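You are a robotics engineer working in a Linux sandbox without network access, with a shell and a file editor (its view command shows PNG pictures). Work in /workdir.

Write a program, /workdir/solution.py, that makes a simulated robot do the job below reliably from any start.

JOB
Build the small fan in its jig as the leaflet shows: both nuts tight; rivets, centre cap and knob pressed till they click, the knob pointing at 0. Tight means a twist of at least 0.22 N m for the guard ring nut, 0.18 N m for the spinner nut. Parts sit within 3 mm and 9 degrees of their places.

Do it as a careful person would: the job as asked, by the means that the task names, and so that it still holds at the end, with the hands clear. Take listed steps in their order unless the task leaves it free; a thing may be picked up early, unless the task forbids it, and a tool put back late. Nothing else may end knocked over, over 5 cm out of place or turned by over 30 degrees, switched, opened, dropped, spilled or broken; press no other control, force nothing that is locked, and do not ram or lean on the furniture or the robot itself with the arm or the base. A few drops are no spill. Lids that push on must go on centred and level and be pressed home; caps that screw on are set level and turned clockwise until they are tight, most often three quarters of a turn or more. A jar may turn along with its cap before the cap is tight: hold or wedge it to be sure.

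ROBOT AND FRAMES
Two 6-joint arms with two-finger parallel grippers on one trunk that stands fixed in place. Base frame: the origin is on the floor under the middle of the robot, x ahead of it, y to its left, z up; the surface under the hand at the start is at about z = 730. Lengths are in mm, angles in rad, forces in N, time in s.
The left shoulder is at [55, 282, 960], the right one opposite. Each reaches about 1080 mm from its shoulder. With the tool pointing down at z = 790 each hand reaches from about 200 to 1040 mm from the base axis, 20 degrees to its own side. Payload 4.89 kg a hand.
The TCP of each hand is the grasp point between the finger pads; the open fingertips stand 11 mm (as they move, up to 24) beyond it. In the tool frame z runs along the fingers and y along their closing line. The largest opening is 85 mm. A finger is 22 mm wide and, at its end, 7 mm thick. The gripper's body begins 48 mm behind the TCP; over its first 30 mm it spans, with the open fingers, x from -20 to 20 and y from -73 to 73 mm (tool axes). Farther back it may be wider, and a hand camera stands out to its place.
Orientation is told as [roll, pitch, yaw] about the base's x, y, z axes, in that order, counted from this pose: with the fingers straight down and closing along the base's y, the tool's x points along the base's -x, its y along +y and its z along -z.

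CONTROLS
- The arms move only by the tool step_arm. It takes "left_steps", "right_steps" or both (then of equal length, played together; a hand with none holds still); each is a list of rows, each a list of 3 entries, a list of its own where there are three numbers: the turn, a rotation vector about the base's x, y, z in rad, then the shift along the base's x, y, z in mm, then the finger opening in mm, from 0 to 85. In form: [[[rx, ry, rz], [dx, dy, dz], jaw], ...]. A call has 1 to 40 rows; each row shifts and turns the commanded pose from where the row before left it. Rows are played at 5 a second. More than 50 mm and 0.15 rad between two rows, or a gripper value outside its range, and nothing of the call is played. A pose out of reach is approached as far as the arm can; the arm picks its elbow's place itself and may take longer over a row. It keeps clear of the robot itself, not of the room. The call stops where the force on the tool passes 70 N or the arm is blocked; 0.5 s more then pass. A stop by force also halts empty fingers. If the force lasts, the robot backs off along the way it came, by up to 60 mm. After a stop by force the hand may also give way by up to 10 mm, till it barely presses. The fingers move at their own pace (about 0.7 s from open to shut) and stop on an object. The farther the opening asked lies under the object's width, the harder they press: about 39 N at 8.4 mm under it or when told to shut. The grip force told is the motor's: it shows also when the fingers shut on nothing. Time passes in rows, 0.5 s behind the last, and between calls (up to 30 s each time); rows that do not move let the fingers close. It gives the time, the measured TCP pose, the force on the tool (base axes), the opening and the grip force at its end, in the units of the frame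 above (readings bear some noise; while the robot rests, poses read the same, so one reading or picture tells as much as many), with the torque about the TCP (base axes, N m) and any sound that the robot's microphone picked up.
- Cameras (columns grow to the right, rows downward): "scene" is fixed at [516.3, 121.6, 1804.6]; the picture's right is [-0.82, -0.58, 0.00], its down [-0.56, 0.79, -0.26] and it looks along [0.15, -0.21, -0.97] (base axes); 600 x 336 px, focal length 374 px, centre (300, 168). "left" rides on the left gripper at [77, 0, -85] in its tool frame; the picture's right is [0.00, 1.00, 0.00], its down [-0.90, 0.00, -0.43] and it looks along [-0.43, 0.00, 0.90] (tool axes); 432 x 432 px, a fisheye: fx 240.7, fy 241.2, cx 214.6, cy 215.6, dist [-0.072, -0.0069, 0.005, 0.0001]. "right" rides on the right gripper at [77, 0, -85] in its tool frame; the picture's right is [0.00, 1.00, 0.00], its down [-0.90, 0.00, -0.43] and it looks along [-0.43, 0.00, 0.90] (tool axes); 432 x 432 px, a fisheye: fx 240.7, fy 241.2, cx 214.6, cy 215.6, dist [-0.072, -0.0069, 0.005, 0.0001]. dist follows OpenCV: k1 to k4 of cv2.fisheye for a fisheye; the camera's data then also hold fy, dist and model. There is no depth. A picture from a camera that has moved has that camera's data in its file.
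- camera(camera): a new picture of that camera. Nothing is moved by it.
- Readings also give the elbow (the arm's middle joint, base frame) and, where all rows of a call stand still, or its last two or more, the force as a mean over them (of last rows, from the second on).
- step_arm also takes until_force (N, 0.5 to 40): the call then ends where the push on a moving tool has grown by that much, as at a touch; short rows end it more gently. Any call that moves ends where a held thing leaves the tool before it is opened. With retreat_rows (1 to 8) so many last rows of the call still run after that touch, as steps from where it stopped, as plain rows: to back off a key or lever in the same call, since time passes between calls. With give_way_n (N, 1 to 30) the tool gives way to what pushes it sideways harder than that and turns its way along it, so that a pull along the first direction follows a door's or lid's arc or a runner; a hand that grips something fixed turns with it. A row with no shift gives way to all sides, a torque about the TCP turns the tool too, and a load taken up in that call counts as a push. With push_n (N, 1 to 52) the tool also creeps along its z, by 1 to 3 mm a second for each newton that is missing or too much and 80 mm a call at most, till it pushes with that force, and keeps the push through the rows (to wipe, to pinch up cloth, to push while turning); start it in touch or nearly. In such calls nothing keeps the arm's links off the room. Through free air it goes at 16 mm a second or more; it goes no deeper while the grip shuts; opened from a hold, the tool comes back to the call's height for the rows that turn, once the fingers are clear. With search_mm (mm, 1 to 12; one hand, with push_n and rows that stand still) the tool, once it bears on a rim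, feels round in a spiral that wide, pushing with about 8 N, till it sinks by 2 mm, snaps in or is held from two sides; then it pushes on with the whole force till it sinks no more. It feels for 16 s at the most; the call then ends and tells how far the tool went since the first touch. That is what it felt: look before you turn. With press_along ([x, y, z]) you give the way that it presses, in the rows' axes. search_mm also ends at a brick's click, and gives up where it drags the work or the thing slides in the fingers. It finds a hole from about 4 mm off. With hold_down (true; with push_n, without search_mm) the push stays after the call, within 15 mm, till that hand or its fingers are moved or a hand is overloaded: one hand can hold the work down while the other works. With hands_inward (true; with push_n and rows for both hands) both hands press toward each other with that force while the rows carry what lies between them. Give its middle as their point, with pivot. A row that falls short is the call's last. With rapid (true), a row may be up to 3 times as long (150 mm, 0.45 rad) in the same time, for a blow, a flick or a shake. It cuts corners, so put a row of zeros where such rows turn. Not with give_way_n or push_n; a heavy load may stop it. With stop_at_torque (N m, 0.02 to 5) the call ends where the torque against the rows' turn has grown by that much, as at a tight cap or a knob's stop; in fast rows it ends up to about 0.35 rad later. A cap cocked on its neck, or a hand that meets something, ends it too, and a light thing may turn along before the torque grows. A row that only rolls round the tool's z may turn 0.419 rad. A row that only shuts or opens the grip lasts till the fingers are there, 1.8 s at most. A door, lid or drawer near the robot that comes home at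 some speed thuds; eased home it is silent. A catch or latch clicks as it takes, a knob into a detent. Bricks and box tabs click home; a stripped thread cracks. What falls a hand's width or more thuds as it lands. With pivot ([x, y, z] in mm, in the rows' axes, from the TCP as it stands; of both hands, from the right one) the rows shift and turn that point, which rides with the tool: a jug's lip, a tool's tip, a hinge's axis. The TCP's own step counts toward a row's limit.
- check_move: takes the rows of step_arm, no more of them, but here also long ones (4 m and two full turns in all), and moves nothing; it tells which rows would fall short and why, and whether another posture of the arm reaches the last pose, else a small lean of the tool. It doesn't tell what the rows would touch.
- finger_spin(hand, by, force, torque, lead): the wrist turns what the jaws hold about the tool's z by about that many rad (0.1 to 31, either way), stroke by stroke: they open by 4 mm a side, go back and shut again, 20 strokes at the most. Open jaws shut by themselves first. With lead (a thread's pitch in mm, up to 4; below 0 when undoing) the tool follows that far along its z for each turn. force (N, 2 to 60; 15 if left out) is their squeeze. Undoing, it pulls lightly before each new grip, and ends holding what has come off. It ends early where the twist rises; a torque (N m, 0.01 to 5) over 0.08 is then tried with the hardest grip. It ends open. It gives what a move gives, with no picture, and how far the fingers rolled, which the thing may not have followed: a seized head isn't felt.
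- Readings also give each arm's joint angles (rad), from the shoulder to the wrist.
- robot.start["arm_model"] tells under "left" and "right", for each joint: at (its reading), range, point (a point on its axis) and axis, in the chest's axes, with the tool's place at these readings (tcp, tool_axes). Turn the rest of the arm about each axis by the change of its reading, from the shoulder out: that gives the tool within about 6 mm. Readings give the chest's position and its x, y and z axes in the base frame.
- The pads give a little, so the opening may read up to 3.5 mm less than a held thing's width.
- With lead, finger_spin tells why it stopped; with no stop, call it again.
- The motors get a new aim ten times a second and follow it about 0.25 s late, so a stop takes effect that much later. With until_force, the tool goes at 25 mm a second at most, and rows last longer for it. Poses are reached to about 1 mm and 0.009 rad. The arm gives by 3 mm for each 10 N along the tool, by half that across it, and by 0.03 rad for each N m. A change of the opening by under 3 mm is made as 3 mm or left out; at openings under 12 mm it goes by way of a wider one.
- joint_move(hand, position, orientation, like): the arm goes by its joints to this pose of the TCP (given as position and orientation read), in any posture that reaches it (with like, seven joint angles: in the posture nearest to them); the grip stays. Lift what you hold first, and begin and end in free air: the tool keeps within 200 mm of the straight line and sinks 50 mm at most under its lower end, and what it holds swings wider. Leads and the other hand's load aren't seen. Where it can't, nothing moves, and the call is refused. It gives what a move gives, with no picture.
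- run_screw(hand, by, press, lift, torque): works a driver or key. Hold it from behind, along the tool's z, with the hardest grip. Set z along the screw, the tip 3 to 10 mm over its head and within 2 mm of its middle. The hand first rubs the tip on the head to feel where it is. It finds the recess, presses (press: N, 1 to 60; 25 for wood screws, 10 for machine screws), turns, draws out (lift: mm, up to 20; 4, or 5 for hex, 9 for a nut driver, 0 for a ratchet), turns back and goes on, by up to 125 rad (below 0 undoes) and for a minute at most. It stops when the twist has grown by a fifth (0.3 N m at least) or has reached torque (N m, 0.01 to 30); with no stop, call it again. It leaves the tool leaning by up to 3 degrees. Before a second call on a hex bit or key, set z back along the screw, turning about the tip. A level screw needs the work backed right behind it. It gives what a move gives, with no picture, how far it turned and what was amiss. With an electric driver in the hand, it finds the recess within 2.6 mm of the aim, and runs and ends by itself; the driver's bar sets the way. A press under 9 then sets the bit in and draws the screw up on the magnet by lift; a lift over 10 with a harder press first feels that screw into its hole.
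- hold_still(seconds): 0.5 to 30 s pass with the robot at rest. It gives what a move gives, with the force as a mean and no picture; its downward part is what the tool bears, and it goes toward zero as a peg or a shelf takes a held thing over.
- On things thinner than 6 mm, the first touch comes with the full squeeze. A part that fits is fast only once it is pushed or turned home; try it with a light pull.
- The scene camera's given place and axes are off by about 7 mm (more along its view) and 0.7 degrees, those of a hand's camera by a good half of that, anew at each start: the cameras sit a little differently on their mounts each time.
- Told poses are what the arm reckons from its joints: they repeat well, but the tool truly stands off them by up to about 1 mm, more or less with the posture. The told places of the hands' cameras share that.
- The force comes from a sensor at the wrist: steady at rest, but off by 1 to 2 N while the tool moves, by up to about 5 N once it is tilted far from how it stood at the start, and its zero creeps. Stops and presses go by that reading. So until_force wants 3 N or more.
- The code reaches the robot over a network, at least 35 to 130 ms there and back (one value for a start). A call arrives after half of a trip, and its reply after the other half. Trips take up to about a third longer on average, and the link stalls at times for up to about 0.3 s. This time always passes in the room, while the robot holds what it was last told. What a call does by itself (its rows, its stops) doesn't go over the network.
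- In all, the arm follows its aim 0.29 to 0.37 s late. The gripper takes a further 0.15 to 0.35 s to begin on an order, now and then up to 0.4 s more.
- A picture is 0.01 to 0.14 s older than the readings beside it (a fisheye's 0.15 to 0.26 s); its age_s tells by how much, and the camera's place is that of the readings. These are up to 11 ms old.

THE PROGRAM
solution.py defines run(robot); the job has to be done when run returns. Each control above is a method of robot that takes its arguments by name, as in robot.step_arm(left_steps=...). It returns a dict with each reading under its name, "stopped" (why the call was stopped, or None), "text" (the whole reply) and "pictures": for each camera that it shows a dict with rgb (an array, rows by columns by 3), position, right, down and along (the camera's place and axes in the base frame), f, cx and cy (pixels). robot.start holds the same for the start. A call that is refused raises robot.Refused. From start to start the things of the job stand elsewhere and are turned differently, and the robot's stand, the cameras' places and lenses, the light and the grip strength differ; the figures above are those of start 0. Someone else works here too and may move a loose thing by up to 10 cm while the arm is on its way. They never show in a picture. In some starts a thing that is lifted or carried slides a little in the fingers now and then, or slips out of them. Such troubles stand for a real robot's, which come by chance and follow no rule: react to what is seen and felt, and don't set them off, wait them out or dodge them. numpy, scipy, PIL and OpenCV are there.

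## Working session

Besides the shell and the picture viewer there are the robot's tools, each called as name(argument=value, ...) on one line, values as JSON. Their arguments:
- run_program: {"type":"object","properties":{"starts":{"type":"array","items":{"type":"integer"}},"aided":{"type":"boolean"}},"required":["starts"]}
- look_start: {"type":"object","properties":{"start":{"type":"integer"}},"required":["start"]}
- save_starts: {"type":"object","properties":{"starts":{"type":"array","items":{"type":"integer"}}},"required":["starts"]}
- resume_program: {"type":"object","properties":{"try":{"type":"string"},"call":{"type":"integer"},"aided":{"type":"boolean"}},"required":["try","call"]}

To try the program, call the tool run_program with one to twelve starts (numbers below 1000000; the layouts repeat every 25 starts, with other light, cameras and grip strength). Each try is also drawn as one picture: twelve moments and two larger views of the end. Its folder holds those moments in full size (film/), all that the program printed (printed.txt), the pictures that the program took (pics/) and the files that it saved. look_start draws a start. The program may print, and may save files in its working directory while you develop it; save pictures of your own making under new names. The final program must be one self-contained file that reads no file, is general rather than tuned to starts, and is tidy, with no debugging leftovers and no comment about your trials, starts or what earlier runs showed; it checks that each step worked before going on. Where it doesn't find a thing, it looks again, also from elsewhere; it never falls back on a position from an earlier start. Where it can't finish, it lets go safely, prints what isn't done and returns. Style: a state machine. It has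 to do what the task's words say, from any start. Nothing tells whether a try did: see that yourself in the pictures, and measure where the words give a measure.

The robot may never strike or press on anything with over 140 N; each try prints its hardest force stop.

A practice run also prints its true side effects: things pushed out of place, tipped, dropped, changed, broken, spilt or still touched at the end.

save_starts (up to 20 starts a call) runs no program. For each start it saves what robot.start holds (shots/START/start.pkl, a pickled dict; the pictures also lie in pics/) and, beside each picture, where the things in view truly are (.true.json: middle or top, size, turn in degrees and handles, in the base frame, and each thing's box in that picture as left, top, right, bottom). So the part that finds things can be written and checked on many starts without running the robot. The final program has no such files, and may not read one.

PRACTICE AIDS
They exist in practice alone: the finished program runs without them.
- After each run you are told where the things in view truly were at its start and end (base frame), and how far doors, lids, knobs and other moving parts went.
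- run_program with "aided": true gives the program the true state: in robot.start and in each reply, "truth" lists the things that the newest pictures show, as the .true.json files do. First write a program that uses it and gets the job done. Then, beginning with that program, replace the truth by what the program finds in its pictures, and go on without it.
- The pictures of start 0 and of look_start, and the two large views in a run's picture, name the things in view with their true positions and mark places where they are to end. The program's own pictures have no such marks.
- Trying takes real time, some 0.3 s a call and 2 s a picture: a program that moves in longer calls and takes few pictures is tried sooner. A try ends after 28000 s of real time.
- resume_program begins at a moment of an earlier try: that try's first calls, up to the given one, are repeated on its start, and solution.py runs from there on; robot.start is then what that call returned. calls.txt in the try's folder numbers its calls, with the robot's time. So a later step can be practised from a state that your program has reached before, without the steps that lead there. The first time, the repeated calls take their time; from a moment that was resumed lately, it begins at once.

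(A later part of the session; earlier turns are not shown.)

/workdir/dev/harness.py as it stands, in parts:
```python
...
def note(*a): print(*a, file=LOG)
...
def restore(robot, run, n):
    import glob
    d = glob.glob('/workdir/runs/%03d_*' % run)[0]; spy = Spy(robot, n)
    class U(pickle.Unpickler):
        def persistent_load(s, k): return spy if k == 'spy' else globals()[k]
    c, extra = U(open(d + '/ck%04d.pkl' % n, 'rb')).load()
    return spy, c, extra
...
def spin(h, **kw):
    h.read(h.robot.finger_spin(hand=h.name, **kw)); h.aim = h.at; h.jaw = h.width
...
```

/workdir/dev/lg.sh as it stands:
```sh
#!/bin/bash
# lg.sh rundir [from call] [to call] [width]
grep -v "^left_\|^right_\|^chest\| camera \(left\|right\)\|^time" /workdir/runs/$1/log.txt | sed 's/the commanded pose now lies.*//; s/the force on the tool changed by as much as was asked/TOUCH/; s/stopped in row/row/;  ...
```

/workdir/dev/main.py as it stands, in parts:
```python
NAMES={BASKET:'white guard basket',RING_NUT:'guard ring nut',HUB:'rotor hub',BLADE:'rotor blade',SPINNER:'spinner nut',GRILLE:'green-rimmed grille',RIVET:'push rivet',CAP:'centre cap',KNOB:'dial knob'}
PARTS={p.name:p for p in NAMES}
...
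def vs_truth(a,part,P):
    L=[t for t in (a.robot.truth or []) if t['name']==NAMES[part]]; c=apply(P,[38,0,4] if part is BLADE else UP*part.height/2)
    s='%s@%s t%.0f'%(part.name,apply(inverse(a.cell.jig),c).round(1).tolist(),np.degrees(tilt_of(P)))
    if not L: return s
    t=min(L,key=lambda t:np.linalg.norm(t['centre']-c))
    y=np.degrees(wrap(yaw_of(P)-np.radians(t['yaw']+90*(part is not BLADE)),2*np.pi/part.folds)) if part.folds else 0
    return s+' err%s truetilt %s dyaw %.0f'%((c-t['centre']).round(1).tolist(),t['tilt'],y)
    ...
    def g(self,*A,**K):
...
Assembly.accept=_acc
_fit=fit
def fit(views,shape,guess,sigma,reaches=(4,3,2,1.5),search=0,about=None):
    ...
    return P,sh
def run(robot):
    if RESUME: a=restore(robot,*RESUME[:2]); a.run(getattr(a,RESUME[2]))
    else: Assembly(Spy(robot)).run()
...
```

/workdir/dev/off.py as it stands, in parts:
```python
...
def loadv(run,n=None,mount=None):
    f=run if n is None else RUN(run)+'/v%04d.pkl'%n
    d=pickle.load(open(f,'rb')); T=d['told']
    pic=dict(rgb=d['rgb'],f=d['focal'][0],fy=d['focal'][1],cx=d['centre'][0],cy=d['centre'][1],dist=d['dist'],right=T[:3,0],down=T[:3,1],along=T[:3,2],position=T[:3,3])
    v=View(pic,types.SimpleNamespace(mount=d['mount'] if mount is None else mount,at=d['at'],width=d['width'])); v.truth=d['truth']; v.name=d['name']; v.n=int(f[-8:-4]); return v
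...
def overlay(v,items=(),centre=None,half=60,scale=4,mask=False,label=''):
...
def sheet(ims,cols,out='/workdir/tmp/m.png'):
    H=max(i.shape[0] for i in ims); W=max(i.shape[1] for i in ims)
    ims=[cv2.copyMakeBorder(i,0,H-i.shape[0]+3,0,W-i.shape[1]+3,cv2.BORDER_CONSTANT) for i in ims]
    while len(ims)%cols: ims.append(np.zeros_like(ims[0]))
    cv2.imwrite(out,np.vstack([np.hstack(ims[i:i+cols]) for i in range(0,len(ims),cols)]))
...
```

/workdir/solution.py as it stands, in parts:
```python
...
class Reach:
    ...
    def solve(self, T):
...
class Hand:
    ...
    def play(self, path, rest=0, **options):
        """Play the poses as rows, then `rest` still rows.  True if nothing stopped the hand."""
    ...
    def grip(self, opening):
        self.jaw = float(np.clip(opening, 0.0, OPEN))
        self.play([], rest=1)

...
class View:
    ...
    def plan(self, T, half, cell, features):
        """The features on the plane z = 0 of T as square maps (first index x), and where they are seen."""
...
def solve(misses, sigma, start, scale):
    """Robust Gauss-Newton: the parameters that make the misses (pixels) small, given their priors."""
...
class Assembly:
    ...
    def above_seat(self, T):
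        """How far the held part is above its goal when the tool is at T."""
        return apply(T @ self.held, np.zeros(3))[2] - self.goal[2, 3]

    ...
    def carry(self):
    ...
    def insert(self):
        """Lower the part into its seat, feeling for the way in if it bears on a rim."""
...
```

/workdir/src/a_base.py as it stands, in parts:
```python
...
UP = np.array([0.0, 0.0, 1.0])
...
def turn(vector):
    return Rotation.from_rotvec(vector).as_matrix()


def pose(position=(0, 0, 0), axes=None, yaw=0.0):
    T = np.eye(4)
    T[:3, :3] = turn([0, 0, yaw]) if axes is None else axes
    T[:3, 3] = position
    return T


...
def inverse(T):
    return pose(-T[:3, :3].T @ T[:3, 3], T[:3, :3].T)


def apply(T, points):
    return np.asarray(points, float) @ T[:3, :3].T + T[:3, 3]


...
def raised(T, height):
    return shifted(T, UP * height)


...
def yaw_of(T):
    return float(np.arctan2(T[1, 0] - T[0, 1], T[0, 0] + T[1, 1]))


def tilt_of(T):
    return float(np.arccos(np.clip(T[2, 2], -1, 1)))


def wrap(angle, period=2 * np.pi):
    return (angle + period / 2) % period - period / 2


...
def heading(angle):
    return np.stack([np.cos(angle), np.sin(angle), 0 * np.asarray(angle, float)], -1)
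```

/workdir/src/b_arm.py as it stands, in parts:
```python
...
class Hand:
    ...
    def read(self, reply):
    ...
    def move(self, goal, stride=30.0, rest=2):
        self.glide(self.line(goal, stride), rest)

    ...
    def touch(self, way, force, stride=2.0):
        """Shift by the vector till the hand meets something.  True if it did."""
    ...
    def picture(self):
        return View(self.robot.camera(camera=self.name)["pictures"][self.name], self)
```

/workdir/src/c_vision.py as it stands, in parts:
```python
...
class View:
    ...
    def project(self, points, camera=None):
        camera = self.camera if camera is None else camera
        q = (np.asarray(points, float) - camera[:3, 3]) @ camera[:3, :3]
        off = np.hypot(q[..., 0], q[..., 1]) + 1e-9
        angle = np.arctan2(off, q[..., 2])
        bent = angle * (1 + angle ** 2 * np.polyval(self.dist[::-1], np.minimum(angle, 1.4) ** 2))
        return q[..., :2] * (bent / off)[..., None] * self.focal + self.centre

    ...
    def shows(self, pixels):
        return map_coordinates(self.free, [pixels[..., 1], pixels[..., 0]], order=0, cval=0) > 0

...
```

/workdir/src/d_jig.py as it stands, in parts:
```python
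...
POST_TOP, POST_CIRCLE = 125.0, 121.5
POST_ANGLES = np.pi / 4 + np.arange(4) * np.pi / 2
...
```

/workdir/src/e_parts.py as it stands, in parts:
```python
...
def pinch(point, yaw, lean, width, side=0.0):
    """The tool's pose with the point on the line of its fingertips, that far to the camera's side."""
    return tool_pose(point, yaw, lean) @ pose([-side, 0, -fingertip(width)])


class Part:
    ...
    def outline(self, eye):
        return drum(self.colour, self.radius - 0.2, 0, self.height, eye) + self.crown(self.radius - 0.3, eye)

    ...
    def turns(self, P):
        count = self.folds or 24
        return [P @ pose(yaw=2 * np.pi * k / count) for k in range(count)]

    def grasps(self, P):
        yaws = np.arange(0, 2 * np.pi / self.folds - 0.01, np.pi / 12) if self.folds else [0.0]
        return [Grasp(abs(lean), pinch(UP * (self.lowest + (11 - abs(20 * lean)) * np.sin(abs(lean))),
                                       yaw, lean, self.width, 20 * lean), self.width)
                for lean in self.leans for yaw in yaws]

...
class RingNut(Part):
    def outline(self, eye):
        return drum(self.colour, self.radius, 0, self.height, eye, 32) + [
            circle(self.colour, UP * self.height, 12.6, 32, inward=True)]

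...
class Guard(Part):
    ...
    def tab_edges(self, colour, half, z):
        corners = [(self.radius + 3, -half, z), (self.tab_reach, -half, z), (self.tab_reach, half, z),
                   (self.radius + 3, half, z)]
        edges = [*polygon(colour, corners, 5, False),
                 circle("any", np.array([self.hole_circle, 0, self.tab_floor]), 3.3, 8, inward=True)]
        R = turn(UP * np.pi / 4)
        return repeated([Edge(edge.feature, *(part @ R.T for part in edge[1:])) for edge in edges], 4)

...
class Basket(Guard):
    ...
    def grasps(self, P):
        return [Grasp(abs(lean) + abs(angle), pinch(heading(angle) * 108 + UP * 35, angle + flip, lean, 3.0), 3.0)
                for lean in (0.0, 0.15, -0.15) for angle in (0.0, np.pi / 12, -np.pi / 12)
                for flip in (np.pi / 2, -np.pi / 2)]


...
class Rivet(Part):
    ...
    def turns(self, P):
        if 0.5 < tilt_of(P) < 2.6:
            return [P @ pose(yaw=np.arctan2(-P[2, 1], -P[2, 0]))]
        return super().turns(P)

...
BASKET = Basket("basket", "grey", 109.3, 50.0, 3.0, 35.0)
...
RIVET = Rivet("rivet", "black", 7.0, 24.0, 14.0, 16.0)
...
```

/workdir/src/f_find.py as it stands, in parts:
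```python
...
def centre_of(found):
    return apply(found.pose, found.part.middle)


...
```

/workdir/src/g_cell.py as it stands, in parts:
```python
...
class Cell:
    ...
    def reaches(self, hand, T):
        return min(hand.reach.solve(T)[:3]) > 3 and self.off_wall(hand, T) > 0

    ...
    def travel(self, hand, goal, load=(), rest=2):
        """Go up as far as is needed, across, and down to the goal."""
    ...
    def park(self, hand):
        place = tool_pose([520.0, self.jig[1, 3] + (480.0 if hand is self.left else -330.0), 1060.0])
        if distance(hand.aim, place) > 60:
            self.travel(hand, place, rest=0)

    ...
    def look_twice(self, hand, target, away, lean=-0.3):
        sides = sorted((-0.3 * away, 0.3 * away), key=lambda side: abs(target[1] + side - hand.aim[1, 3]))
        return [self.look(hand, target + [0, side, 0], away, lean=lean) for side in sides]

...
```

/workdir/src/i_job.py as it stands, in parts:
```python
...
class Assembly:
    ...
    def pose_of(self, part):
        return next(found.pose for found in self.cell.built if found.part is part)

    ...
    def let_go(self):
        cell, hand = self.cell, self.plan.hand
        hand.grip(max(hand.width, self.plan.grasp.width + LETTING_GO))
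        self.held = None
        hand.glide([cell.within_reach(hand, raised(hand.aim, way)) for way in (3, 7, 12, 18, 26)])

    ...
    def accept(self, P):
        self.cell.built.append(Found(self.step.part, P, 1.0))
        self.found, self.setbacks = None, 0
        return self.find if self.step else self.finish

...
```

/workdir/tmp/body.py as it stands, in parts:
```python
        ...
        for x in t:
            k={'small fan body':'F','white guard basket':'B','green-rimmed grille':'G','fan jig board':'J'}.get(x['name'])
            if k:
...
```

```bash
cd /workdir && dev/lg.sh 019_start2 66 82 260; ls runs/019_start2/ck00*; python3 - <<'E'
exec(open('/workdir/dev/off.py').read())
r='/workdir/runs/019_start2'
vs=[loadv(f) for f in sorted(glob.glob(r+'/v00[0-2]*.pkl'))]
jig=pose([867.4,-8,730])
ims=[]
for v in vs[1:6]:
    for a in POST_ANGLES:
        c=apply(jig,heading(a)*POST_CIRCLE+UP*118); p=v.project(c)
        if v.shows(p[None])[0] and np.linalg.norm(c-v.eye)<230: ims.append(overlay(v,centre=c,half=28,scale=5,label='%.0f'%np.linalg.norm(c-v.eye)))
sheet(ims[:8],4)
E
```

```text
#66 t159 R  6r d[0.0, 0.0, 0.0] j56 -> 698,91.7,789.5 o -0.002,-0.023,0.954 F 0.4,-0.3,0.1 T 0.05,0.04,-0.01 w 56.4/0 
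FIT pick [67] share 0.68 [-0.82, 0.16, -0.1, -0.0, 0.0, 0.0]
#68 t161 R  4r d[-0.8, 0.4, -10.0] j56 -> 697.1,91.9,779.6 o 0.005,-0.019,0.963 F -0.1,-0.3,0.1 T 0.03,-0.03,0.02 w 56.4/0 
#69 t163 R  7r d[-0.1, 0.2, -13.9] j56 {'until_force': 5.0}-> 697.1,91.9,765.7 o 0.007,-0.019,0.963 F 0.1,-0.1,0 T 0.03,0,0.03 w 56.4/0 
#70 t165 R  1r d[0.0, 0.0, 0.0] j0 -> 697,92,765.8 o 0.007,-0.019,0.963 F 0.6,0.1,0.5 T -0.01,0.07,0.03 w 43.5/39 
#71 t167 R  8r d[0.0, 0.0, 32.0] j0 -> 697.1,92.4,798.2 o 0.007,-0.019,0.963 F 0.3,0.5,-1 T -0.06,0.04,0 w 43.5/38 
STATE carry n 71 t167
#72 t171 R  15r d[170.0, -100.5, 95.8] j0 -> 867,-7.9,893.8 o 0.002,-0.021,0.264 F -0.1,-0.1,0.4 T 0.02,-0.02,0.01 w 43.5/38 
FIT bring [73] share 0.12 [-0.3, -0.71, -0.03, 0.0, -0.0, -0.0]
HELD guard ring nut@[-0.0, 0.2, 144.1] t0 err[-0.6, 0.2, -0.0] truetilt 0 dyaw 0 vs plan [-0.36, 0.0, -0.25, 0.0, 0.0, 0.0]
STATE insert n 73 t171
#74 t172 R  3r d[0.0, 0.0, -5.1] j0 -> 867.3,-7.8,888.5 o 0.002,-0.021,0.264 F 0.4,-0.5,0 T 0.09,0.05,0.02 w 43.5/38 
#75 t178 R  32r d[0.0, 0.0, -47.5] j0 {'until_force': 4.0}-> 867.2,-8,855.8 o 0.004,-0.021,0.264 F -0.1,-0.3,0.4 T 0.05,-0.03,0 w 43.5/38 row 25: TOUCH; 
STATE screw n 75 t178
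#76 t179 R  4r d[0.0, 0.0, 0.0] j0 {'push_n': 6.0}-> 867.1,-8,855.9 o 0,-0.021,0.264 F -0.4,0.1,5.1 T -0.09,0.04,-0.03 w 43.5/38 
#77 t249 R finger_spin  {'by': 31.0, 'force': 20.0, 'torque': 0.34, 'lead': 2.0}-> 869.9,-9.5,851.7 o 0.009,0.007,-2.358 F 0.1,-0.4,-0.2 T 0.05,0,-0.01 w 64.8/0 fingers rolled: 18.326 | strokes: 7
#78 t316 R finger_spin  {'by': 31.0, 'force': 20.0, 'torque': 0.34, 'lead': 2.0}-> 871.2,-9.7,847.1 o 0.004,0.005,-2.363 F -0.4,-0.2,-0.3 T 0.02,-0.07,-0.01 w 63.6/0 fingers rolled: 15.708 | strokes: 6
#79 t352 R finger_spin  {'by': 31.0, 'force': 20.0, 'torque': 0.34, 'lead': 2.0}-> 869.8,-10.1,846 o 0.012,-0.021,-0.11 F 0.6,0.2,0.4 T 0,0.07,0.01 w 63.6/0 fingers rolled: 3.526 | strokes: 4 | stopped: the twist at the wrist rose to the torque asked for
#80 t353 R  1r d[0.0, 0.0, 0.0] j64 -> 869.8,-10.1,846 o 0.012,-0.021,-0.11 F -0.1,0,-0.1 T 0.02,-0.03,0.01 w 63.6/0 
#81 t355 R  7r d[0.0, 0.0, 26.0] j64 -> 869.9,-10.6,872 o 0.012,-0.021,-0.11 F -0.1,0.3,-0.4 T -0.06,-0.04,-0.03 w 63.6/0 
DONE 1 t355 guard ring nut@[0.0, 0.0, 94.0] t0 err[-1.6, 2.0, -0.2] truetilt 0 dyaw 0
STATE find n 81 t355
STATE examine n 81 t355
#82 t360 R  22r d[-349.8, -327.7, 188.0] j64 -> 519.8,-338.3,1059.9 o 0.003,-0.002,-0.007 F 0.8,0,0 T 0,0.1,-0.01 w 63.6/0 
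runs/019_start2/ck0033.pkl
runs/019_start2/ck0038.pkl
runs/019_start2/ck0045.pkl
runs/019_start2/ck0057.pkl
runs/019_start2/ck0063.pkl
runs/019_start2/ck0071.pkl
runs/019_start2/ck0081.pkl
runs/019_start2/ck0086.pkl
runs/019_start2/ck0094.pkl
```

View /workdir/tmp/m.png

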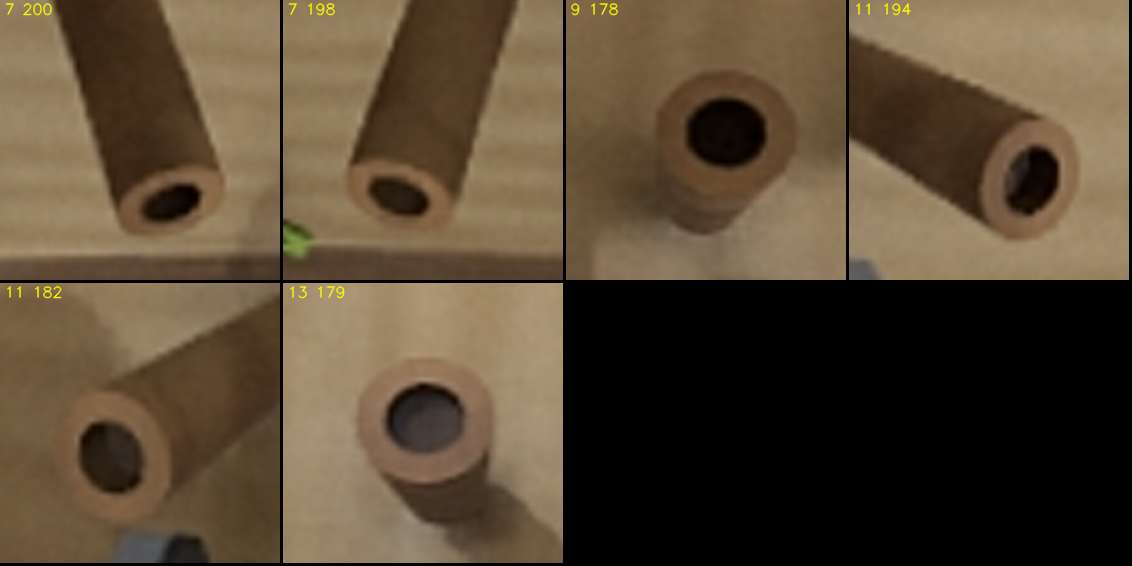

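```bash
cd /workdir && cat > dev/e10.py <<'E'
exec(open('/workdir/dev/main.py').read().split('def run(robot)')[0].replace('_fit=fit','_fit=fit')) if False else None
def show(a,label):
    a.robot.camera(camera='scene')
    note('TR',label,[(x['name'][:9],x['centre'],x['yaw']) for x in a.robot.truth if x['name'] in('small fan body','white guard basket','guard ring nut')])
def run(robot):
    a=restore(robot,'019_start2',71); a.carry(); a.insert(); hand=a.plan.hand; c=a.cell
    hand.play([],rest=4,push_n=6.0); show(a,'start')
    xy=c.jig[:2,3]
    for k in range(10):
        room=hand.reach.roll_limit-hand.reach.solve(hand.aim).roll; n=int(room/0.4)
        ok=hand.play([hand.aim@pose(yaw=0.4*(i+1)) for i in range(n)],push_n=4.0,stop_at_torque=0.12)
        note('gap',a.above_seat(hand.at),'roll',hand.reach.solve(hand.at).roll)
        if not ok: break
        hand.aim=pose([*hand.aim[:2,3],hand.at[2,3]],hand.aim[:3,:3])
        hand.grip(a.plan.grasp.width+10)
        room=hand.reach.roll_limit+hand.reach.solve(hand.aim).roll; n=int(room/0.4)
        hand.play([hand.aim@pose(yaw=-0.4*(i+1)) for i in range(n)])
        show(a,k)
        hand.grip(a.plan.grasp.width-3)
    show(a,'low')
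    hand.spin(by=3.0, force=20.0, torque=0.34, lead=2.0)
    show(a,'tight')
E
sed -i 1d dev/e10.py; cat > build.sh <<'E'
#!/bin/bash
# build.sh [dev files]: without one, the plain program
cd /workdir
if [ -n "$1" ]; then cat src/*.py dev/harness.py dev/main.py $(for f in "$@"; do [ $f != dev/main.py ] && echo $f; done) > solution.py; else cat src/*.py > solution.py; fi
python3 - <<'P'
import ast,builtins,symtable
s=open('/workdir/solution.py').read(); t=symtable.symtable(s,'s','exec')
known={x.get_name() for x in t.get_symbols() if x.is_assigned() or x.is_imported() or x.is_namespace()}|set(dir(builtins))
def walk(t):
    for x in t.get_symbols():
        if x.is_global() and x.is_referenced() and x.get_name() not in known: print('UNDEFINED',x.get_name(),'in',t.get_name())
    for c in t.get_children(): walk(c)
walk(t); print('built',s.count('\n'),'lines')
P
E
./build.sh dev/e10.py
```

```text
built 1790 lines
```

resume_program(try="019_start2", call=71, aided=true)

```text
start 2: the program ran to its end; ended at 213 s after 14 calls; force stops 0; side effects: none; picture: runs/020_start2/film.png
truly, at the start (base frame, mm): white guard basket middle [930.0, 333.0, 764.0], turned 180.0 degrees; rotor hub middle [698.0, 167.0, 748.0], turned -90.0 degrees; rotor blade middle [694.0, -114.0, 752.0], turned 0.0 degrees; rotor blade middle [694.0, -192.0, 752.0], turned 0.0 degrees; rotor blade middle [694.0, -270.0, 752.0], turned 0.0 degrees; green-rimmed grille middle [893.0, -348.0, 760.0], turned -86.0 degrees; guard ring nut middle [698.0, 92.0, 746.0], turned -90.0 degrees; spinner nut middle [631.0, 320.0, 746.0], turned 129.0 degrees; push rivet middle [673.0, -343.0, 753.0], turned -90.0 degrees; push rivet middle [722.0, -320.0, 746.0], turned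 85.0 degrees; push rivet middle [630.0, -375.0, 737.0], turned 128.0 degrees; push rivet middle [718.0, -386.0, 753.0], turned -90.0 degrees; centre cap middle [676.0, 395.0, 746.0], turned -179.0 degrees; dial knob middle [748.0, 321.0, 747.0], turned -59.0 degrees; small fan body middle [784.0, -8.0, 800.0], turned -90.0 degrees; fan jig board middle [813.0, -8.0, 792.0], turned -90.0 degrees
truly, at the end (base frame, mm): white guard basket middle [870.0, -9.0, 839.0], turned -180.0 degrees; rotor hub middle [698.0, 167.0, 748.0], turned -90.0 degrees; rotor blade middle [694.0, -114.0, 752.0], turned 0.0 degrees; rotor blade middle [694.0, -192.0, 752.0], turned 0.0 degrees; rotor blade middle [694.0, -270.0, 752.0], turned 0.0 degrees; green-rimmed grille middle [893.0, -348.0, 760.0], turned -86.0 degrees; guard ring nut middle [869.0, -8.0, 834.0], turned -109.0 degrees; spinner nut middle [631.0, 320.0, 746.0], turned 129.0 degrees; push rivet middle [673.0, -343.0, 753.0], turned -90.0 degrees; push rivet middle [722.0, -320.0, 746.0], turned 85.0 degrees; push rivet middle [630.0, -375.0, 737.0], turned 128.0 degrees; push rivet middle [718.0, -386.0, 753.0], turned -90.0 degrees; centre cap middle [676.0, 395.0, 746.0], turned -179.0 degrees; dial knob middle [748.0, 321.0, 747.0], turned -59.0 degrees; small fan body middle [785.0, -9.0, 800.0], turned -90.0 degrees; fan jig board middle [813.0, -8.0, 792.0], turned -90.0 degrees
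```

```bash
cd /workdir; dev/lg.sh 020_start2 76 200 330; cat runs/020_start2/printed.txt
```

```text
#76 t179 R  4r d[0.0, 0.0, 0.0] j0 {'push_n': 6.0}-> 867.5,-8.5,855.9 o 0.005,-0.021,0.256 F -0.9,-0.6,5.4 T 0.04,0.06,-0.01 w 43.5/38 
#77 camera scene
TR start [('white gua', [868.0, -9.0, 839.0], 180.0), ('guard rin', [868.0, -8.0, 836.0], -127.0), ('small fan', [784.0, -8.0, 800.0], -90.0)]
#78 t182 R  7r d[0.0, 0.0, 0.0] j0 {'push_n': 4.0, 'stop_at_torque': 0.12}-> 867.4,-8.2,854.9 o 0.011,0.021,-2.536 F -0.2,0,3 T 0.01,0.04,0.03 w 43.5/37 
   off aim [ 0.4 -0.2 -1. ] [-0.003, -0.004, 0.003]
gap 11.220514739616306 roll -2.8604224427183853
#79 t183 R  1r d[0.0, 0.0, 0.0] j52 -> 867.5,-8.1,853 o 0.011,0.021,-2.54 F 0,0,0.4 T 0,-0.01,0 w 52.4/0 
   off aim [ 0.5 -0.1 -1.9] [-0.003, -0.004, -0.001]
   off aim [ 0.5 -0.1 -1.9] [-0.003, -0.004, -0.001]
#80 camera scene
TR 0 [('white gua', [868.0, -9.0, 839.0], 180.0), ('guard rin', [868.0, -9.0, 835.0], 73.0), ('small fan', [784.0, -8.0, 800.0], -90.0)]
#81 t185 R  1r d[0.0, 0.0, 0.0] j40 -> 867.5,-8.2,853.2 o 0.011,0.021,-2.54 F 0,-0.1,2.1 T 0.02,0,-0.01 w 43.5/19 
   off aim [ 0.5 -0.2 -1.7] [-0.003, -0.004, -0.001]
#82 t186 R  14r d[0.0, 0.0, 0.0] j40 {'push_n': 4.0, 'stop_at_torque': 0.12}-> 867.6,-8.5,853 o 0.002,0.023,-2.736 F 0,1,2.7 T -0.16,-0.1,0.03 w 43.5/18 right hand out of reach, approached as far as the arm can: row 1 (row 1: joint 6 at its end (1 is at the shoulder); short by 0.0 mm and 0.192 rad)
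gap 9.320412046167576 roll -3.058740143906084
#83 camera scene
TR low [('white gua', [868.0, -9.0, 839.0], 180.0), ('guard rin', [868.0, -9.0, 835.0], 62.0), ('small fan', [784.0, -8.0, 800.0], -90.0)]
#84 t213 R finger_spin  {'by': 3.0, 'force': 20.0, 'torque': 0.34, 'lead': 2.0}-> 868.4,-8,852.6 o 0.012,-0.021,-0.506 F 0.2,-0.2,0 T 0.05,0.03,-0.01 w 63.9/0 fingers rolled: 3.002 | strokes: 3
#85 camera scene
TR tight [('white gua', [870.0, -9.0, 839.0], -180.0), ('guard rin', [869.0, -8.0, 834.0], -109.0), ('small fan', [785.0, -9.0, 800.0], -90.0)]
```

```bash
cd /workdir && cat > dev/e10.py <<'E'
def show(a,label):
    a.robot.camera(camera='scene')
    note('TR',label,[(x['name'][:9],x['centre'],x['yaw']) for x in a.robot.truth if x['name'] in('small fan body','white guard basket','guard ring nut')])
def rim(eye): return BASKET.outline(eye)[:1]+BASKET.tab_edges("grey", 13.0, 47.0)
def meas(a,hand,P):
    c=a.cell; views=c.look_twice(hand,apply(P,BASKET.middle),200.0,0.0)
    Q,sh=_fit(views,rim,P,(3,3,1,0.01,0.01,0.06),(5,4,3,2,1.5),4)
    note('MEAS',[v.n for v in views],'%.2f'%sh,apply(inverse(c.jig),Q[:3,3]).round(2),'yaw %.2f'%np.degrees(wrap(yaw_of(Q)-yaw_of(c.jig),np.pi/2)),vs_truth(a,BASKET,Q)); show(a,''); return Q
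def run(robot):
    a=restore(robot,'019_start2',71); a.carry(); a.insert(); hand=a.plan.hand; c=a.cell
    hand.move(raised(hand.aim,-1.0))
    for k in range(10):
        room=min(hand.reach.roll_limit+hand.reach.solve(hand.aim).roll,(a.above_seat(hand.at)-0.5)*np.pi)
        slow=a.above_seat(hand.at)<2.2
        if slow: room=hand.reach.roll_limit+hand.reach.solve(hand.aim).roll
        n=int(room/(0.1 if slow else 0.35))+1
        ok=hand.play([raised(hand.aim@pose(yaw=t),-t/np.pi) for t in np.linspace(0,room,n+1)[1:]],rapid=not slow,stop_at_torque=0.12)
        note('gap',a.above_seat(hand.at),'roll',hand.reach.solve(hand.at).roll,room)
        if not ok: break
        hand.grip(a.plan.grasp.width+10)
        room=hand.reach.roll_limit-hand.reach.solve(hand.aim).roll; n=int(room/0.4)+1
        hand.play([hand.aim@pose(yaw=-t) for t in np.linspace(0,room,n+1)[1:]],rapid=True)
        if k%2: show(a,k)
        hand.grip(a.plan.grasp.width-3)
    show(a,'low')
    hand.spin(by=3.0, force=20.0, torque=0.34, lead=2.0)
    show(a,'tight'); a.let_go(); a.accept(a.goal)
    P=meas(a,hand,a.pose_of(BASKET))
    for dyaw in (0.05,):
        L=[Q@g.tool for g in BASKET.grasps(P)[:2] for Q in BASKET.turns(P)]
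        T=min([T for T in L if c.reaches(hand,T)],key=lambda T:abs(hand.reach.solve(T).roll)+0.01*T[1,3])
        hand.grip(17); c.travel(hand,raised(T,20)); hand.move(T,4); hand.grip(0)
        G=inverse(P)@T
        for s in (0.25,0.5,0.75,1): hand.move(P@pose(yaw=dyaw*s)@G,rest=3)
        show(a,'turned'); hand.grip(14); hand.move(raised(hand.aim,25),8)
        P=meas(a,hand,P)
    # handover
    a.found=[f for f in c.loose if f.part is RIVET and tilt_of(f.pose)>1][0]
    note([ (centre_of(f).round(),tilt_of(f.pose)) for f in c.loose if f.part is RIVET])
    Hh=c.jig@pose([-90,-230,190],turn([-np.pi/4,0,0]))@pose(yaw=np.pi/2)
    R,Lh=c.right,c.left
    G=pose(UP*8,turn([0,-1.59,0]))@pinch([-8.5,0,-4.8],np.pi,0,5.6)
    note('cam side',(inverse(G)@pose(UP*24))[:3,3])
    R.grip(5.6); c.travel(R,Hh@G); note(R.reach.solve(R.aim)[:4])
    T=Hh@pinch(UP*16,np.pi,0,14)
    Lh.grip(28); c.travel(Lh,T@pose([0,0,-45])); note(Lh.reach.solve(Lh.aim)[:4]); Lh.picture()
    Lh.touch(T[:3,3]-Lh.aim[:3,3],5.0); Lh.picture(); R.picture(); Lh.grip(14); R.grip(20); R.move(R.aim@pose([0,0,-60])); c.park(R)
E
./build.sh dev/e10.py
```

```text
built 1816 lines
```

resume_program(try="019_start2", call=71, aided=true)

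```text
start 2: the program crashed; ended at 342 s after 73 calls; force stops 0; side effects: none; picture: runs/021_start2/film.png
truly, at the start (base frame, mm): white guard basket middle [930.0, 333.0, 764.0], turned 180.0 degrees; rotor hub middle [698.0, 167.0, 748.0], turned -90.0 degrees; rotor blade middle [694.0, -114.0, 752.0], turned 0.0 degrees; rotor blade middle [694.0, -192.0, 752.0], turned 0.0 degrees; rotor blade middle [694.0, -270.0, 752.0], turned 0.0 degrees; green-rimmed grille middle [893.0, -348.0, 760.0], turned -86.0 degrees; guard ring nut middle [698.0, 92.0, 746.0], turned -90.0 degrees; spinner nut middle [631.0, 320.0, 746.0], turned 129.0 degrees; push rivet middle [673.0, -343.0, 753.0], turned -90.0 degrees; push rivet middle [722.0, -320.0, 746.0], turned 85.0 degrees; push rivet middle [630.0, -375.0, 737.0], turned 128.0 degrees; push rivet middle [718.0, -386.0, 753.0], turned -90.0 degrees; centre cap middle [676.0, 395.0, 746.0], turned -179.0 degrees; dial knob middle [748.0, 321.0, 747.0], turned -59.0 degrees; small fan body middle [784.0, -8.0, 800.0], turned -90.0 degrees; fan jig board middle [813.0, -8.0, 792.0], turned -90.0 degrees
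truly, at the end (base frame, mm): white guard basket middle [871.0, -7.0, 839.0], turned -179.0 degrees; rotor blade middle [694.0, -114.0, 752.0], turned 0.0 degrees; rotor blade middle [694.0, -192.0, 752.0], turned 0.0 degrees; rotor blade middle [694.0, -270.0, 752.0], turned 0.0 degrees; green-rimmed grille middle [893.0, -348.0, 760.0], turned -86.0 degrees; guard ring nut middle [870.0, -7.0, 824.0], turned -139.0 degrees; spinner nut middle [631.0, 320.0, 746.0], turned 129.0 degrees; push rivet middle [673.0, -343.0, 753.0], turned -90.0 degrees; push rivet middle [722.0, -320.0, 746.0], turned 85.0 degrees; push rivet middle [630.0, -375.0, 737.0], turned 128.0 degrees; push rivet middle [718.0, -386.0, 753.0], turned -90.0 degrees; centre cap middle [676.0, 395.0, 746.0], turned -179.0 degrees; dial knob middle [748.0, 321.0, 747.0], turned -59.0 degrees; small fan body middle [786.0, -8.0, 800.0], turned -89.0 degrees; fan jig board middle [813.0, -8.0, 792.0], turned -90.0 degrees; small fan leaflet middle [1156.0, -37.0, 863.0], turned -89.0 degrees
Traceback (most recent call last):
  File "solution.py", line 1816, in run
    Lh.touch(T[:3,3]-Lh.aim[:3,3],5.0); Lh.picture(); R.picture(); Lh.grip(14); R.grip(20); R.move(R.aim@pose([0,0,-60])); c.park(R)
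                                                                                            ~~~~~~^^^^^^^^^^^^^^^^^^^^^^^
  File "solution.py", line 210, in move
    self.glide(self.line(goal, stride), rest)
    ~~~~~~~~~~^^^^^^^^^^^^^^^^^^^^^^^^^^^^^^^
  File "solution.py", line 203, in glide
    raise Setback(f"the {self.name} hand was held up: {self.stopped or 'out of reach'}")
<run_path>.Setback: the right hand was held up: stopped in row 4 (right hand): the arm was blocked (forearm on something outside); the commanded pose is now the measured one
```

```bash
cd /workdir; dev/lg.sh 021_start2 76 200 300 | grep -v "camera scene\|off aim"; cat runs/021_start2/printed.txt
```

```text
#76 t179 R  3r d[0.0, 0.0, -1.0] j0 -> 867.1,-8.3,855.9 o 0.005,-0.021,0.263 F 0.2,0.1,2.4 T 0.02,0.03,-0.01 w 43.5/39 
#77 t182 R  9r d[0.0, 0.0, -0.9] j0 {'rapid': True, 'stop_at_torque': 0.12}-> 867.1,-9.1,855 o 0.007,0.019,-2.616 F -0.1,-2.7,3.5 T -0.13,0.07,0.05 w 43.5/38 
gap 11.318187973810723 roll -2.9390920066130533 2.873073909747924
#78 t183 R  1r d[0.0, 0.0, 0.0] j52 -> 866.9,-7.9,854.2 o 0.005,0.021,-2.615 F 0.4,-0.3,-0.2 T 0.05,0.05,-0.01 w 52.9/0 
#79 t187 R  15r d[0.0, 0.0, 0.0] j52 {'rapid': True}-> 866.9,-7.7,853.9 o -0.005,0.018,-3.025 F 0.1,-0.2,-0.1 T 0.03,0.02,-0.01 w 52.9/0 
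#80 t188 R  1r d[0.0, 0.0, 0.0] j40 -> 867.2,-8.4,854.3 o -0.004,0.018,-3.025 F -1.6,-3.2,0.3 T 0.02,-0.07,-0.02 w 44/18 
#81 t194 R  17r d[0.0, 0.0, -1.9] j40 {'rapid': True, 'stop_at_torque': 0.12}-> 866.8,-8.2,852.5 o 0.012,0.019,-2.615 F 0.7,-1,-0.2 T -0.08,-0.02,0.05 w 44/18 
gap 8.819463156872303 roll -2.940476054035556 5.868627509481335
#82 t196 R  1r d[0.0, 0.0, 0.0] j52 -> 867.5,-7.4,852.1 o 0,0.019,-2.614 F 0.5,-0.1,0 T 0.02,0.07,0.02 w 53.2/0 
#83 t199 R  15r d[0.0, 0.0, 0.0] j52 {'rapid': True}-> 867.2,-7.6,851.9 o -0.005,0.018,-3.028 F 0.4,-0.3,0.3 T 0.05,0.02,-0.01 w 53.2/0 
TR 1 [('white gua', [868.0, -9.0, 839.0], 180.0), ('guard rin', [868.0, -9.0, 833.0], 89.0), ('small fan', [783.0, -8.0, 800.0], -90.0)]
#85 t200 R  1r d[0.0, 0.0, 0.0] j40 -> 867.3,-8.7,852.4 o -0.003,0.018,-3.03 F -0.8,-2.8,0.3 T -0.02,0,0 w 43.5/19 
#86 t206 R  17r d[0.0, 0.0, -1.9] j40 {'rapid': True, 'stop_at_torque': 0.12}-> 867.1,-8.4,850.5 o 0.009,0.017,-2.613 F -0.6,-0.8,0 T -0.23,-0.15,0.04 w 43.5/18 
gap 6.817364550805792 roll -2.9374532390420858 5.86870685719019
#87 t207 R  1r d[0.0, 0.0, 0.0] j52 -> 867,-7.9,850.4 o 0.002,0.022,-2.613 F 0.1,-0.5,0.1 T 0.09,0,0.01 w 52.9/0 
#88 t211 R  15r d[0.0, 0.0, 0.0] j52 {'rapid': True}-> 866.9,-7.5,850 o -0.009,0.021,-3.028 F 0.5,0.1,0.2 T 0,0.05,0.01 w 52.9/0 
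#89 t212 R  1r d[0.0, 0.0, 0.0] j40 -> 867.3,-8.5,850.1 o -0.007,0.021,-3.028 F -0.1,-1.5,0 T 0.04,0.02,0.02 w 42.3/18 
#90 t217 R  17r d[0.0, 0.0, -1.9] j40 {'rapid': True, 'stop_at_torque': 0.12}-> 866.5,-8.3,847.9 o 0.009,0.017,-2.615 F 2,-0.4,0.2 T -0.13,0.03,0.05 w 42.3/18 
gap 4.217364550805769 roll -2.9397838725956773 5.868932774293722
#91 t218 R  1r d[0.0, 0.0, 0.0] j52 -> 866.9,-7.3,847.8 o 0.002,0.025,-2.614 F 0.2,-0.1,-0.3 T 0.03,0.04,0.01 w 52.9/0 
#92 t222 R  15r d[0.0, 0.0, 0.0] j52 {'rapid': True}-> 867.2,-7.6,848.1 o -0.003,0.019,-3.028 F 0.1,0,-0.2 T 0.01,0.01,-0.01 w 52.9/0 
TR 3 [('white gua', [868.0, -9.0, 839.0], 180.0), ('guard rin', [867.0, -9.0, 829.0], 136.0), ('small fan', [783.0, -8.0, 800.0], -90.0)]
#94 t223 R  1r d[0.0, 0.0, 0.0] j40 -> 867.3,-8.5,848.2 o -0.003,0.021,-3.028 F 0.1,-0.4,0.2 T 0.01,0.01,0 w 43.2/18 
#95 t229 R  17r d[0.0, 0.0, -1.9] j40 {'rapid': True, 'stop_at_torque': 0.12}-> 867,-8,846.4 o 0.009,0.023,-2.618 F -0.1,0.1,0 T -0.06,0,0.01 w 42.8/19 
gap 2.721445538068906 roll -2.942641906319684 5.868909566123937
#96 t230 R  1r d[0.0, 0.0, 0.0] j52 -> 867,-7.7,846.7 o 0.002,0.024,-2.618 F 0.5,-0.3,0.1 T 0.06,0.05,-0.01 w 53.2/0 
#97 t234 R  15r d[0.0, 0.0, 0.0] j52 {'rapid': True}-> 866.6,-7.7,846.5 o -0.005,0.019,-3.03 F 0.5,0.2,-0.3 T -0.02,0.04,-0.01 w 53.2/0 
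#98 t235 R  1r d[0.0, 0.0, 0.0] j40 -> 866.7,-8.3,846.7 o -0.005,0.023,-3.029 F 0.8,-0.1,0 T -0.18,0.04,-0.03 w 43.5/19 
#99 t241 R  17r d[0.0, 0.0, -1.9] j40 {'rapid': True, 'stop_at_torque': 0.12}-> 866.6,-8.4,844.3 o 0.007,0.024,-2.614 F 0,-0.5,-0.2 T -0.05,-0.03,0.03 w 43.5/18 
gap 0.6217901545261384 roll -2.9377525629791603 5.869175571246396
#100 t243 R  1r d[0.0, 0.0, 0.0] j52 -> 866.6,-8.4,844.2 o 0.002,0.019,-2.623 F 0.2,-0.1,0.2 T 0.04,0.01,0.01 w 52.9/0 
#101 t246 R  15r d[0.0, 0.0, 0.0] j52 {'rapid': True}-> 866.7,-8.2,844.6 o -0.005,0.021,-3.032 F 0,-0.1,-0.2 T 0,-0.02,0.01 w 52.9/0 
TR 5 [('white gua', [868.0, -8.0, 839.0], 180.0), ('guard rin', [867.0, -8.0, 826.0], -171.0), ('small fan', [783.0, -8.0, 800.0], -90.0)]
#103 t248 R  1r d[0.0, 0.0, 0.0] j40 -> 866.8,-8.4,844.8 o -0.004,0.021,-3.032 F 0.5,-0.5,-0.5 T 0.02,0.04,-0.01 w 44/19 
#104 t257 R  40r d[0.0, 0.0, -1.3] j40 {'rapid': False, 'stop_at_torque': 0.12}-> 866.7,-8.4,843.4 o 0.012,-0.007,-0.73 F 3.2,0.6,-0.5 T -0.21,0.11,0.04 w 44/18 
#105 t261 R  19r d[0.0, 0.0, -0.6] j40 {'rapid': False, 'stop_at_torque': 0.12}-> 866.9,-8.1,842.9 o 0.003,0.023,-2.391 F 0.3,0,-0.1 T 0.01,0.06,-0.06 w 43.5/17 row 19: the torque grew by the amount asked; the commanded pose is now the measured one
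gap -0.779520843566047 roll -2.712627680726023 5.869118464453782
TR low [('white gua', [868.0, -8.0, 839.0], -180.0), ('guard rin', [867.0, -8.0, 824.0], -129.0), ('small fan', [783.0, -8.0, 800.0], -90.0)]
#107 t284 R finger_spin  {'by': 3.0, 'force': 20.0, 'torque': 0.34, 'lead': 2.0}-> 866.8,-8.3,843.2 o 0,-0.019,0.461 F 0.3,-0.5,-0.1 T 0.08,0.03,-0.01 w 64.8/0 fingers rolled: 0.14 | strokes: 2 | stopped: the twist at the wrist rose to the torque asked for
TR tight [('white gua', [867.0, -8.0, 839.0], -180.0), ('guard rin', [867.0, -8.0, 824.0], -140.0), ('small fan', [783.0, -8.0, 800.0], -89.0)]
#109 t284 R  1r d[0.0, 0.0, 0.0] j65 -> 866.8,-8.3,843.3 o 0,-0.019,0.461 F 0.6,-0.2,-0.1 T 0.04,0.06,-0.01 w 64.8/0 
#110 t286 R  7r d[0.0, 0.0, 26.0] j65 -> 866.9,-7.8,869 o 0,-0.019,0.461 F 0.3,-0.4,-0.5 T 0.07,0.03,-0.01 w 64.8/0 
DONE 1 t286 guard ring nut@[0.0, 0.0, 94.0] t0 err[0.4, 0.0, -0.2] truetilt 0 dyaw 0
#111 t289 R  8r d[-8.2, -60.0, 65.4] j65 -> 859.3,-67.9,935 o -0.007,-0.003,0.003 F -0.2,0.3,-0.3 T -0.03,-0.04,-0.01 w 64.4/0 
#112 t290 R  1r d[0.0, 0.0, 0.0] j85 -> 859.3,-67.8,935 o -0.007,-0.003,0.003 F 0.1,0.4,0 T -0.06,0.01,0 w 85.2/0 
#114 t292 R  8r d[-28.7, 103.1, -0.1] j85 -> 830.1,35.2,934.1 o 0.004,0.002,0.004 F -0.1,-0.2,-0.4 T 0.05,-0.03,0 w 85.2/0 
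MEAS [113, 115] 0.53 [-0.66  0.32 83.74] yaw 0.68 basket@[-0.8, 0.3, 108.7] t0 err[-0.4, 0.3, -0.4] truetilt 0 dyaw 1
TR  [('white gua', [867.0, -8.0, 839.0], -180.0), ('guard rin', [867.0, -8.0, 824.0], -140.0), ('small fan', [783.0, -8.0, 800.0], -89.0)]
#117 t294 R  1r d[0.0, 0.0, 0.0] j17 -> 830.2,35.2,934.2 o 0.004,0.002,0.004 F 0,-0.3,-0.1 T 0.06,-0.02,0.01 w 17.2/0 
#118 t297 R  10r d[37.6, -150.7, -41.9] j17 -> 867.5,-115.7,892.8 o 0.003,-0.005,0.012 F 0.1,0.1,-0.1 T -0.01,0.04,0 w 17.2/0 
#119 t300 R  8r d[0.0, 0.0, -20.0] j17 -> 867.8,-115.8,872.3 o 0.003,-0.005,0.014 F -0.5,-0.2,0.2 T 0.04,-0.08,-0.01 w 17.2/0 
#120 t301 R  1r d[0.0, 0.0, 0.0] j0 -> 867.8,-115.4,872.6 o 0,-0.003,0.007 F 0.4,0.7,0.3 T 0.03,0.02,-0.08 w 3.6/35 
#121 t302 R  4r d[1.3, 0.1, 0.1] j0 -> 867.8,-115.4,872.6 o 0,-0.004,0.012 F -3.5,0.6,0.3 T 0,-0.04,-0.19 w 3.6/34 
#122 t304 R  4r d[1.7, -0.1, 0.0] j0 -> 868.3,-115.3,872.6 o -0.002,0.002,0.028 F -8.2,-1.2,1.2 T 0.02,0.15,-0.36 w 3.6/34 
#123 t305 R  4r d[3.4, -0.2, 0.0] j0 -> 870.9,-114.2,872.6 o -0.002,0.004,0.036 F -7.9,1.6,0.8 T 0.06,0.47,-0.37 w 3.6/35 
#124 t307 R  4r d[2.2, -1.3, 0.0] j0 -> 872.8,-114.2,872.5 o 0.003,0.005,0.059 F -9.9,6.4,1.2 T 0.07,0.25,-0.44 w 4.1/34 
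TR turned [('white gua', [871.0, -7.0, 839.0], -179.0), ('guard rin', [870.0, -7.0, 824.0], -139.0), ('small fan', [786.0, -8.0, 800.0], -89.0)]
#126 t309 R  1r d[0.0, 0.0, 0.0] j14 -> 872.9,-114,872.7 o 0.004,0.005,0.047 F 0,-0.2,-0.2 T 0.02,-0.03,-0.01 w 13.9/0 
#127 t311 R  6r d[0.0, 0.0, 25.0] j14 -> 876.3,-116.8,898.2 o 0,-0.01,0.065 F 0.1,-0.3,-0.4 T 0.07,-0.01,-0.03 w 13.9/0 
#128 t313 R  6r d[-18.7, 49.1, 36.0] j14 -> 857.8,-67.8,933.9 o -0.005,-0.005,0.002 F 0.3,-0.3,0 T 0.06,0.03,0 w 13.9/0 
#129 t315 R  1r d[0.0, 0.0, 0.0] j85 -> 857.8,-67.9,934 o -0.004,-0.005,0.002 F 0.6,-0.5,-0.1 T 0.08,0.06,0 w 85.2/0 
#131 t317 R  8r d[-28.4, 103.3, 0.1] j85 -> 828.6,35.6,933.5 o -0.004,-0.005,0.002 F 0.1,0.1,-0.1 T -0.01,-0.01,0.01 w 85.2/0 
MEAS [130, 132] 0.52 [ 3.37  1.08 83.75] yaw 0.99 basket@[3.2, 1.1, 108.7] t1 err[-0.4, 0.1, -0.4] truetilt 0 dyaw -0
TR  [('white gua', [871.0, -7.0, 839.0], -179.0), ('guard rin', [870.0, -7.0, 824.0], -139.0), ('small fan', [786.0, -8.0, 800.0], -89.0)]
[(array([ 720., -387.,  746.]), 3.1199289214651724), (array([ 673., -342.,  746.]), 3.1222328737575205), (array([ 625., -378.,  737.]), 3.1180143515119623), (array([ 726., -321.,  746.]), 3.1383884918452676), (array([ 635., -375.,  737.]), 3.1277853277778167)]
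cam side [24.5  -0.   19.58]
#134 t319 R  1r d[0.0, 0.0, 0.0] j6 -> 828.7,35.4,933.4 o -0.004,-0.005,0.002 F 0.2,-0.2,-0.1 T 0.04,0.01,0.01 w 4.4/0 
#135 t324 R  20r d[-51.9, -287.6, -1.3] j6 -> 777.4,-252.2,932.7 o 0.005,0.808,-1.565 F 2.7,-0.3,0 T 0.06,0.29,0.27 w 4.4/0 
(np.float64(189.67388632770792), np.float64(391.51003276482083), np.float64(51.380148393566806), np.float64(-1.289598818642389))
#136 t325 L  1r d[0.0, 0.0, 0.0] j28 -> 520,472.1,1059.7 o 0,0.002,0 F 0.6,1.3,-0.3 T -0.16,0.1,0 w 28.4/0 
#137 t332 L  32r d[257.3, -649.8, -80.0] j28 -> 776.9,-177.5,980.3 o 0,-0.784,-1.576 F 0.2,0.9,0.2 T -0.01,0.01,-0.01 w 28.4/0 
(np.float64(70.35372699067057), np.float64(515.014260570971), np.float64(60.58081345081817), np.float64(-1.06558713013934))
#139 t338 L  23r d[0.1, -31.9, -31.9] j28 {'until_force': 5.0}-> 777.5,-209.4,947.8 o 0,-0.782,-1.576 F 0.3,0.8,0.4 T 0.02,0.05,-0.02 w 28.4/0 
#142 t339 L  1r d[0.0, 0.0, 0.0] j14 -> 777.6,-209.3,947.9 o 0,-0.784,-1.576 F 0.4,0.6,0.3 T 0.02,0.05,-0.03 w 14.5/0 
#143 t340 R  1r d[0.0, 0.0, 0.0] j20 -> 777.4,-252.3,932.6 o 0.005,0.806,-1.565 F 2.4,-0.9,-0.1 T 0.13,0.25,0.25 w 19.6/0 
#144 t342 R  5r d[0.0, -43.3, 41.6] j20 -> 775.1,-261.6,956.8 o -0.003,0.806,-1.566 F 2.9,-1.4,0.2 T 0.16,0.28,0.29 w 19.6/0 the right forearm leant on something, up to 51 N | hardest press of base, trunk or arm so far: 47 N | stops so far: 1 | row 4: the arm was blocked (forearm on something outsid
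Traceback (most recent call last):
  File "solution.py", line 1816, in run
    Lh.touch(T[:3,3]-Lh.aim[:3,3],5.0); Lh.picture(); R.picture(); Lh.grip(14); R.grip(20); R.move(R.aim@pose([0,0,-60])); c.park(R)
                                                                                            ~~~~~~^^^^^^^^^^^^^^^^^^^^^^^
  File "solution.py", line 210, in move
    self.glide(self.line(goal, stride), rest)
    ~~~~~~~~~~^^^^^^^^^^^^^^^^^^^^^^^^^^^^^^^
  File "solution.py", line 203, in glide
    raise Setback(f"the {self.name} hand was held up: {self.stopped or 'out of reach'}")
<run_path>.Setback: the right hand was held up: stopped in row 4 (right hand): the arm was blocked (forearm on something outside); the commanded pose is now the measured one
```

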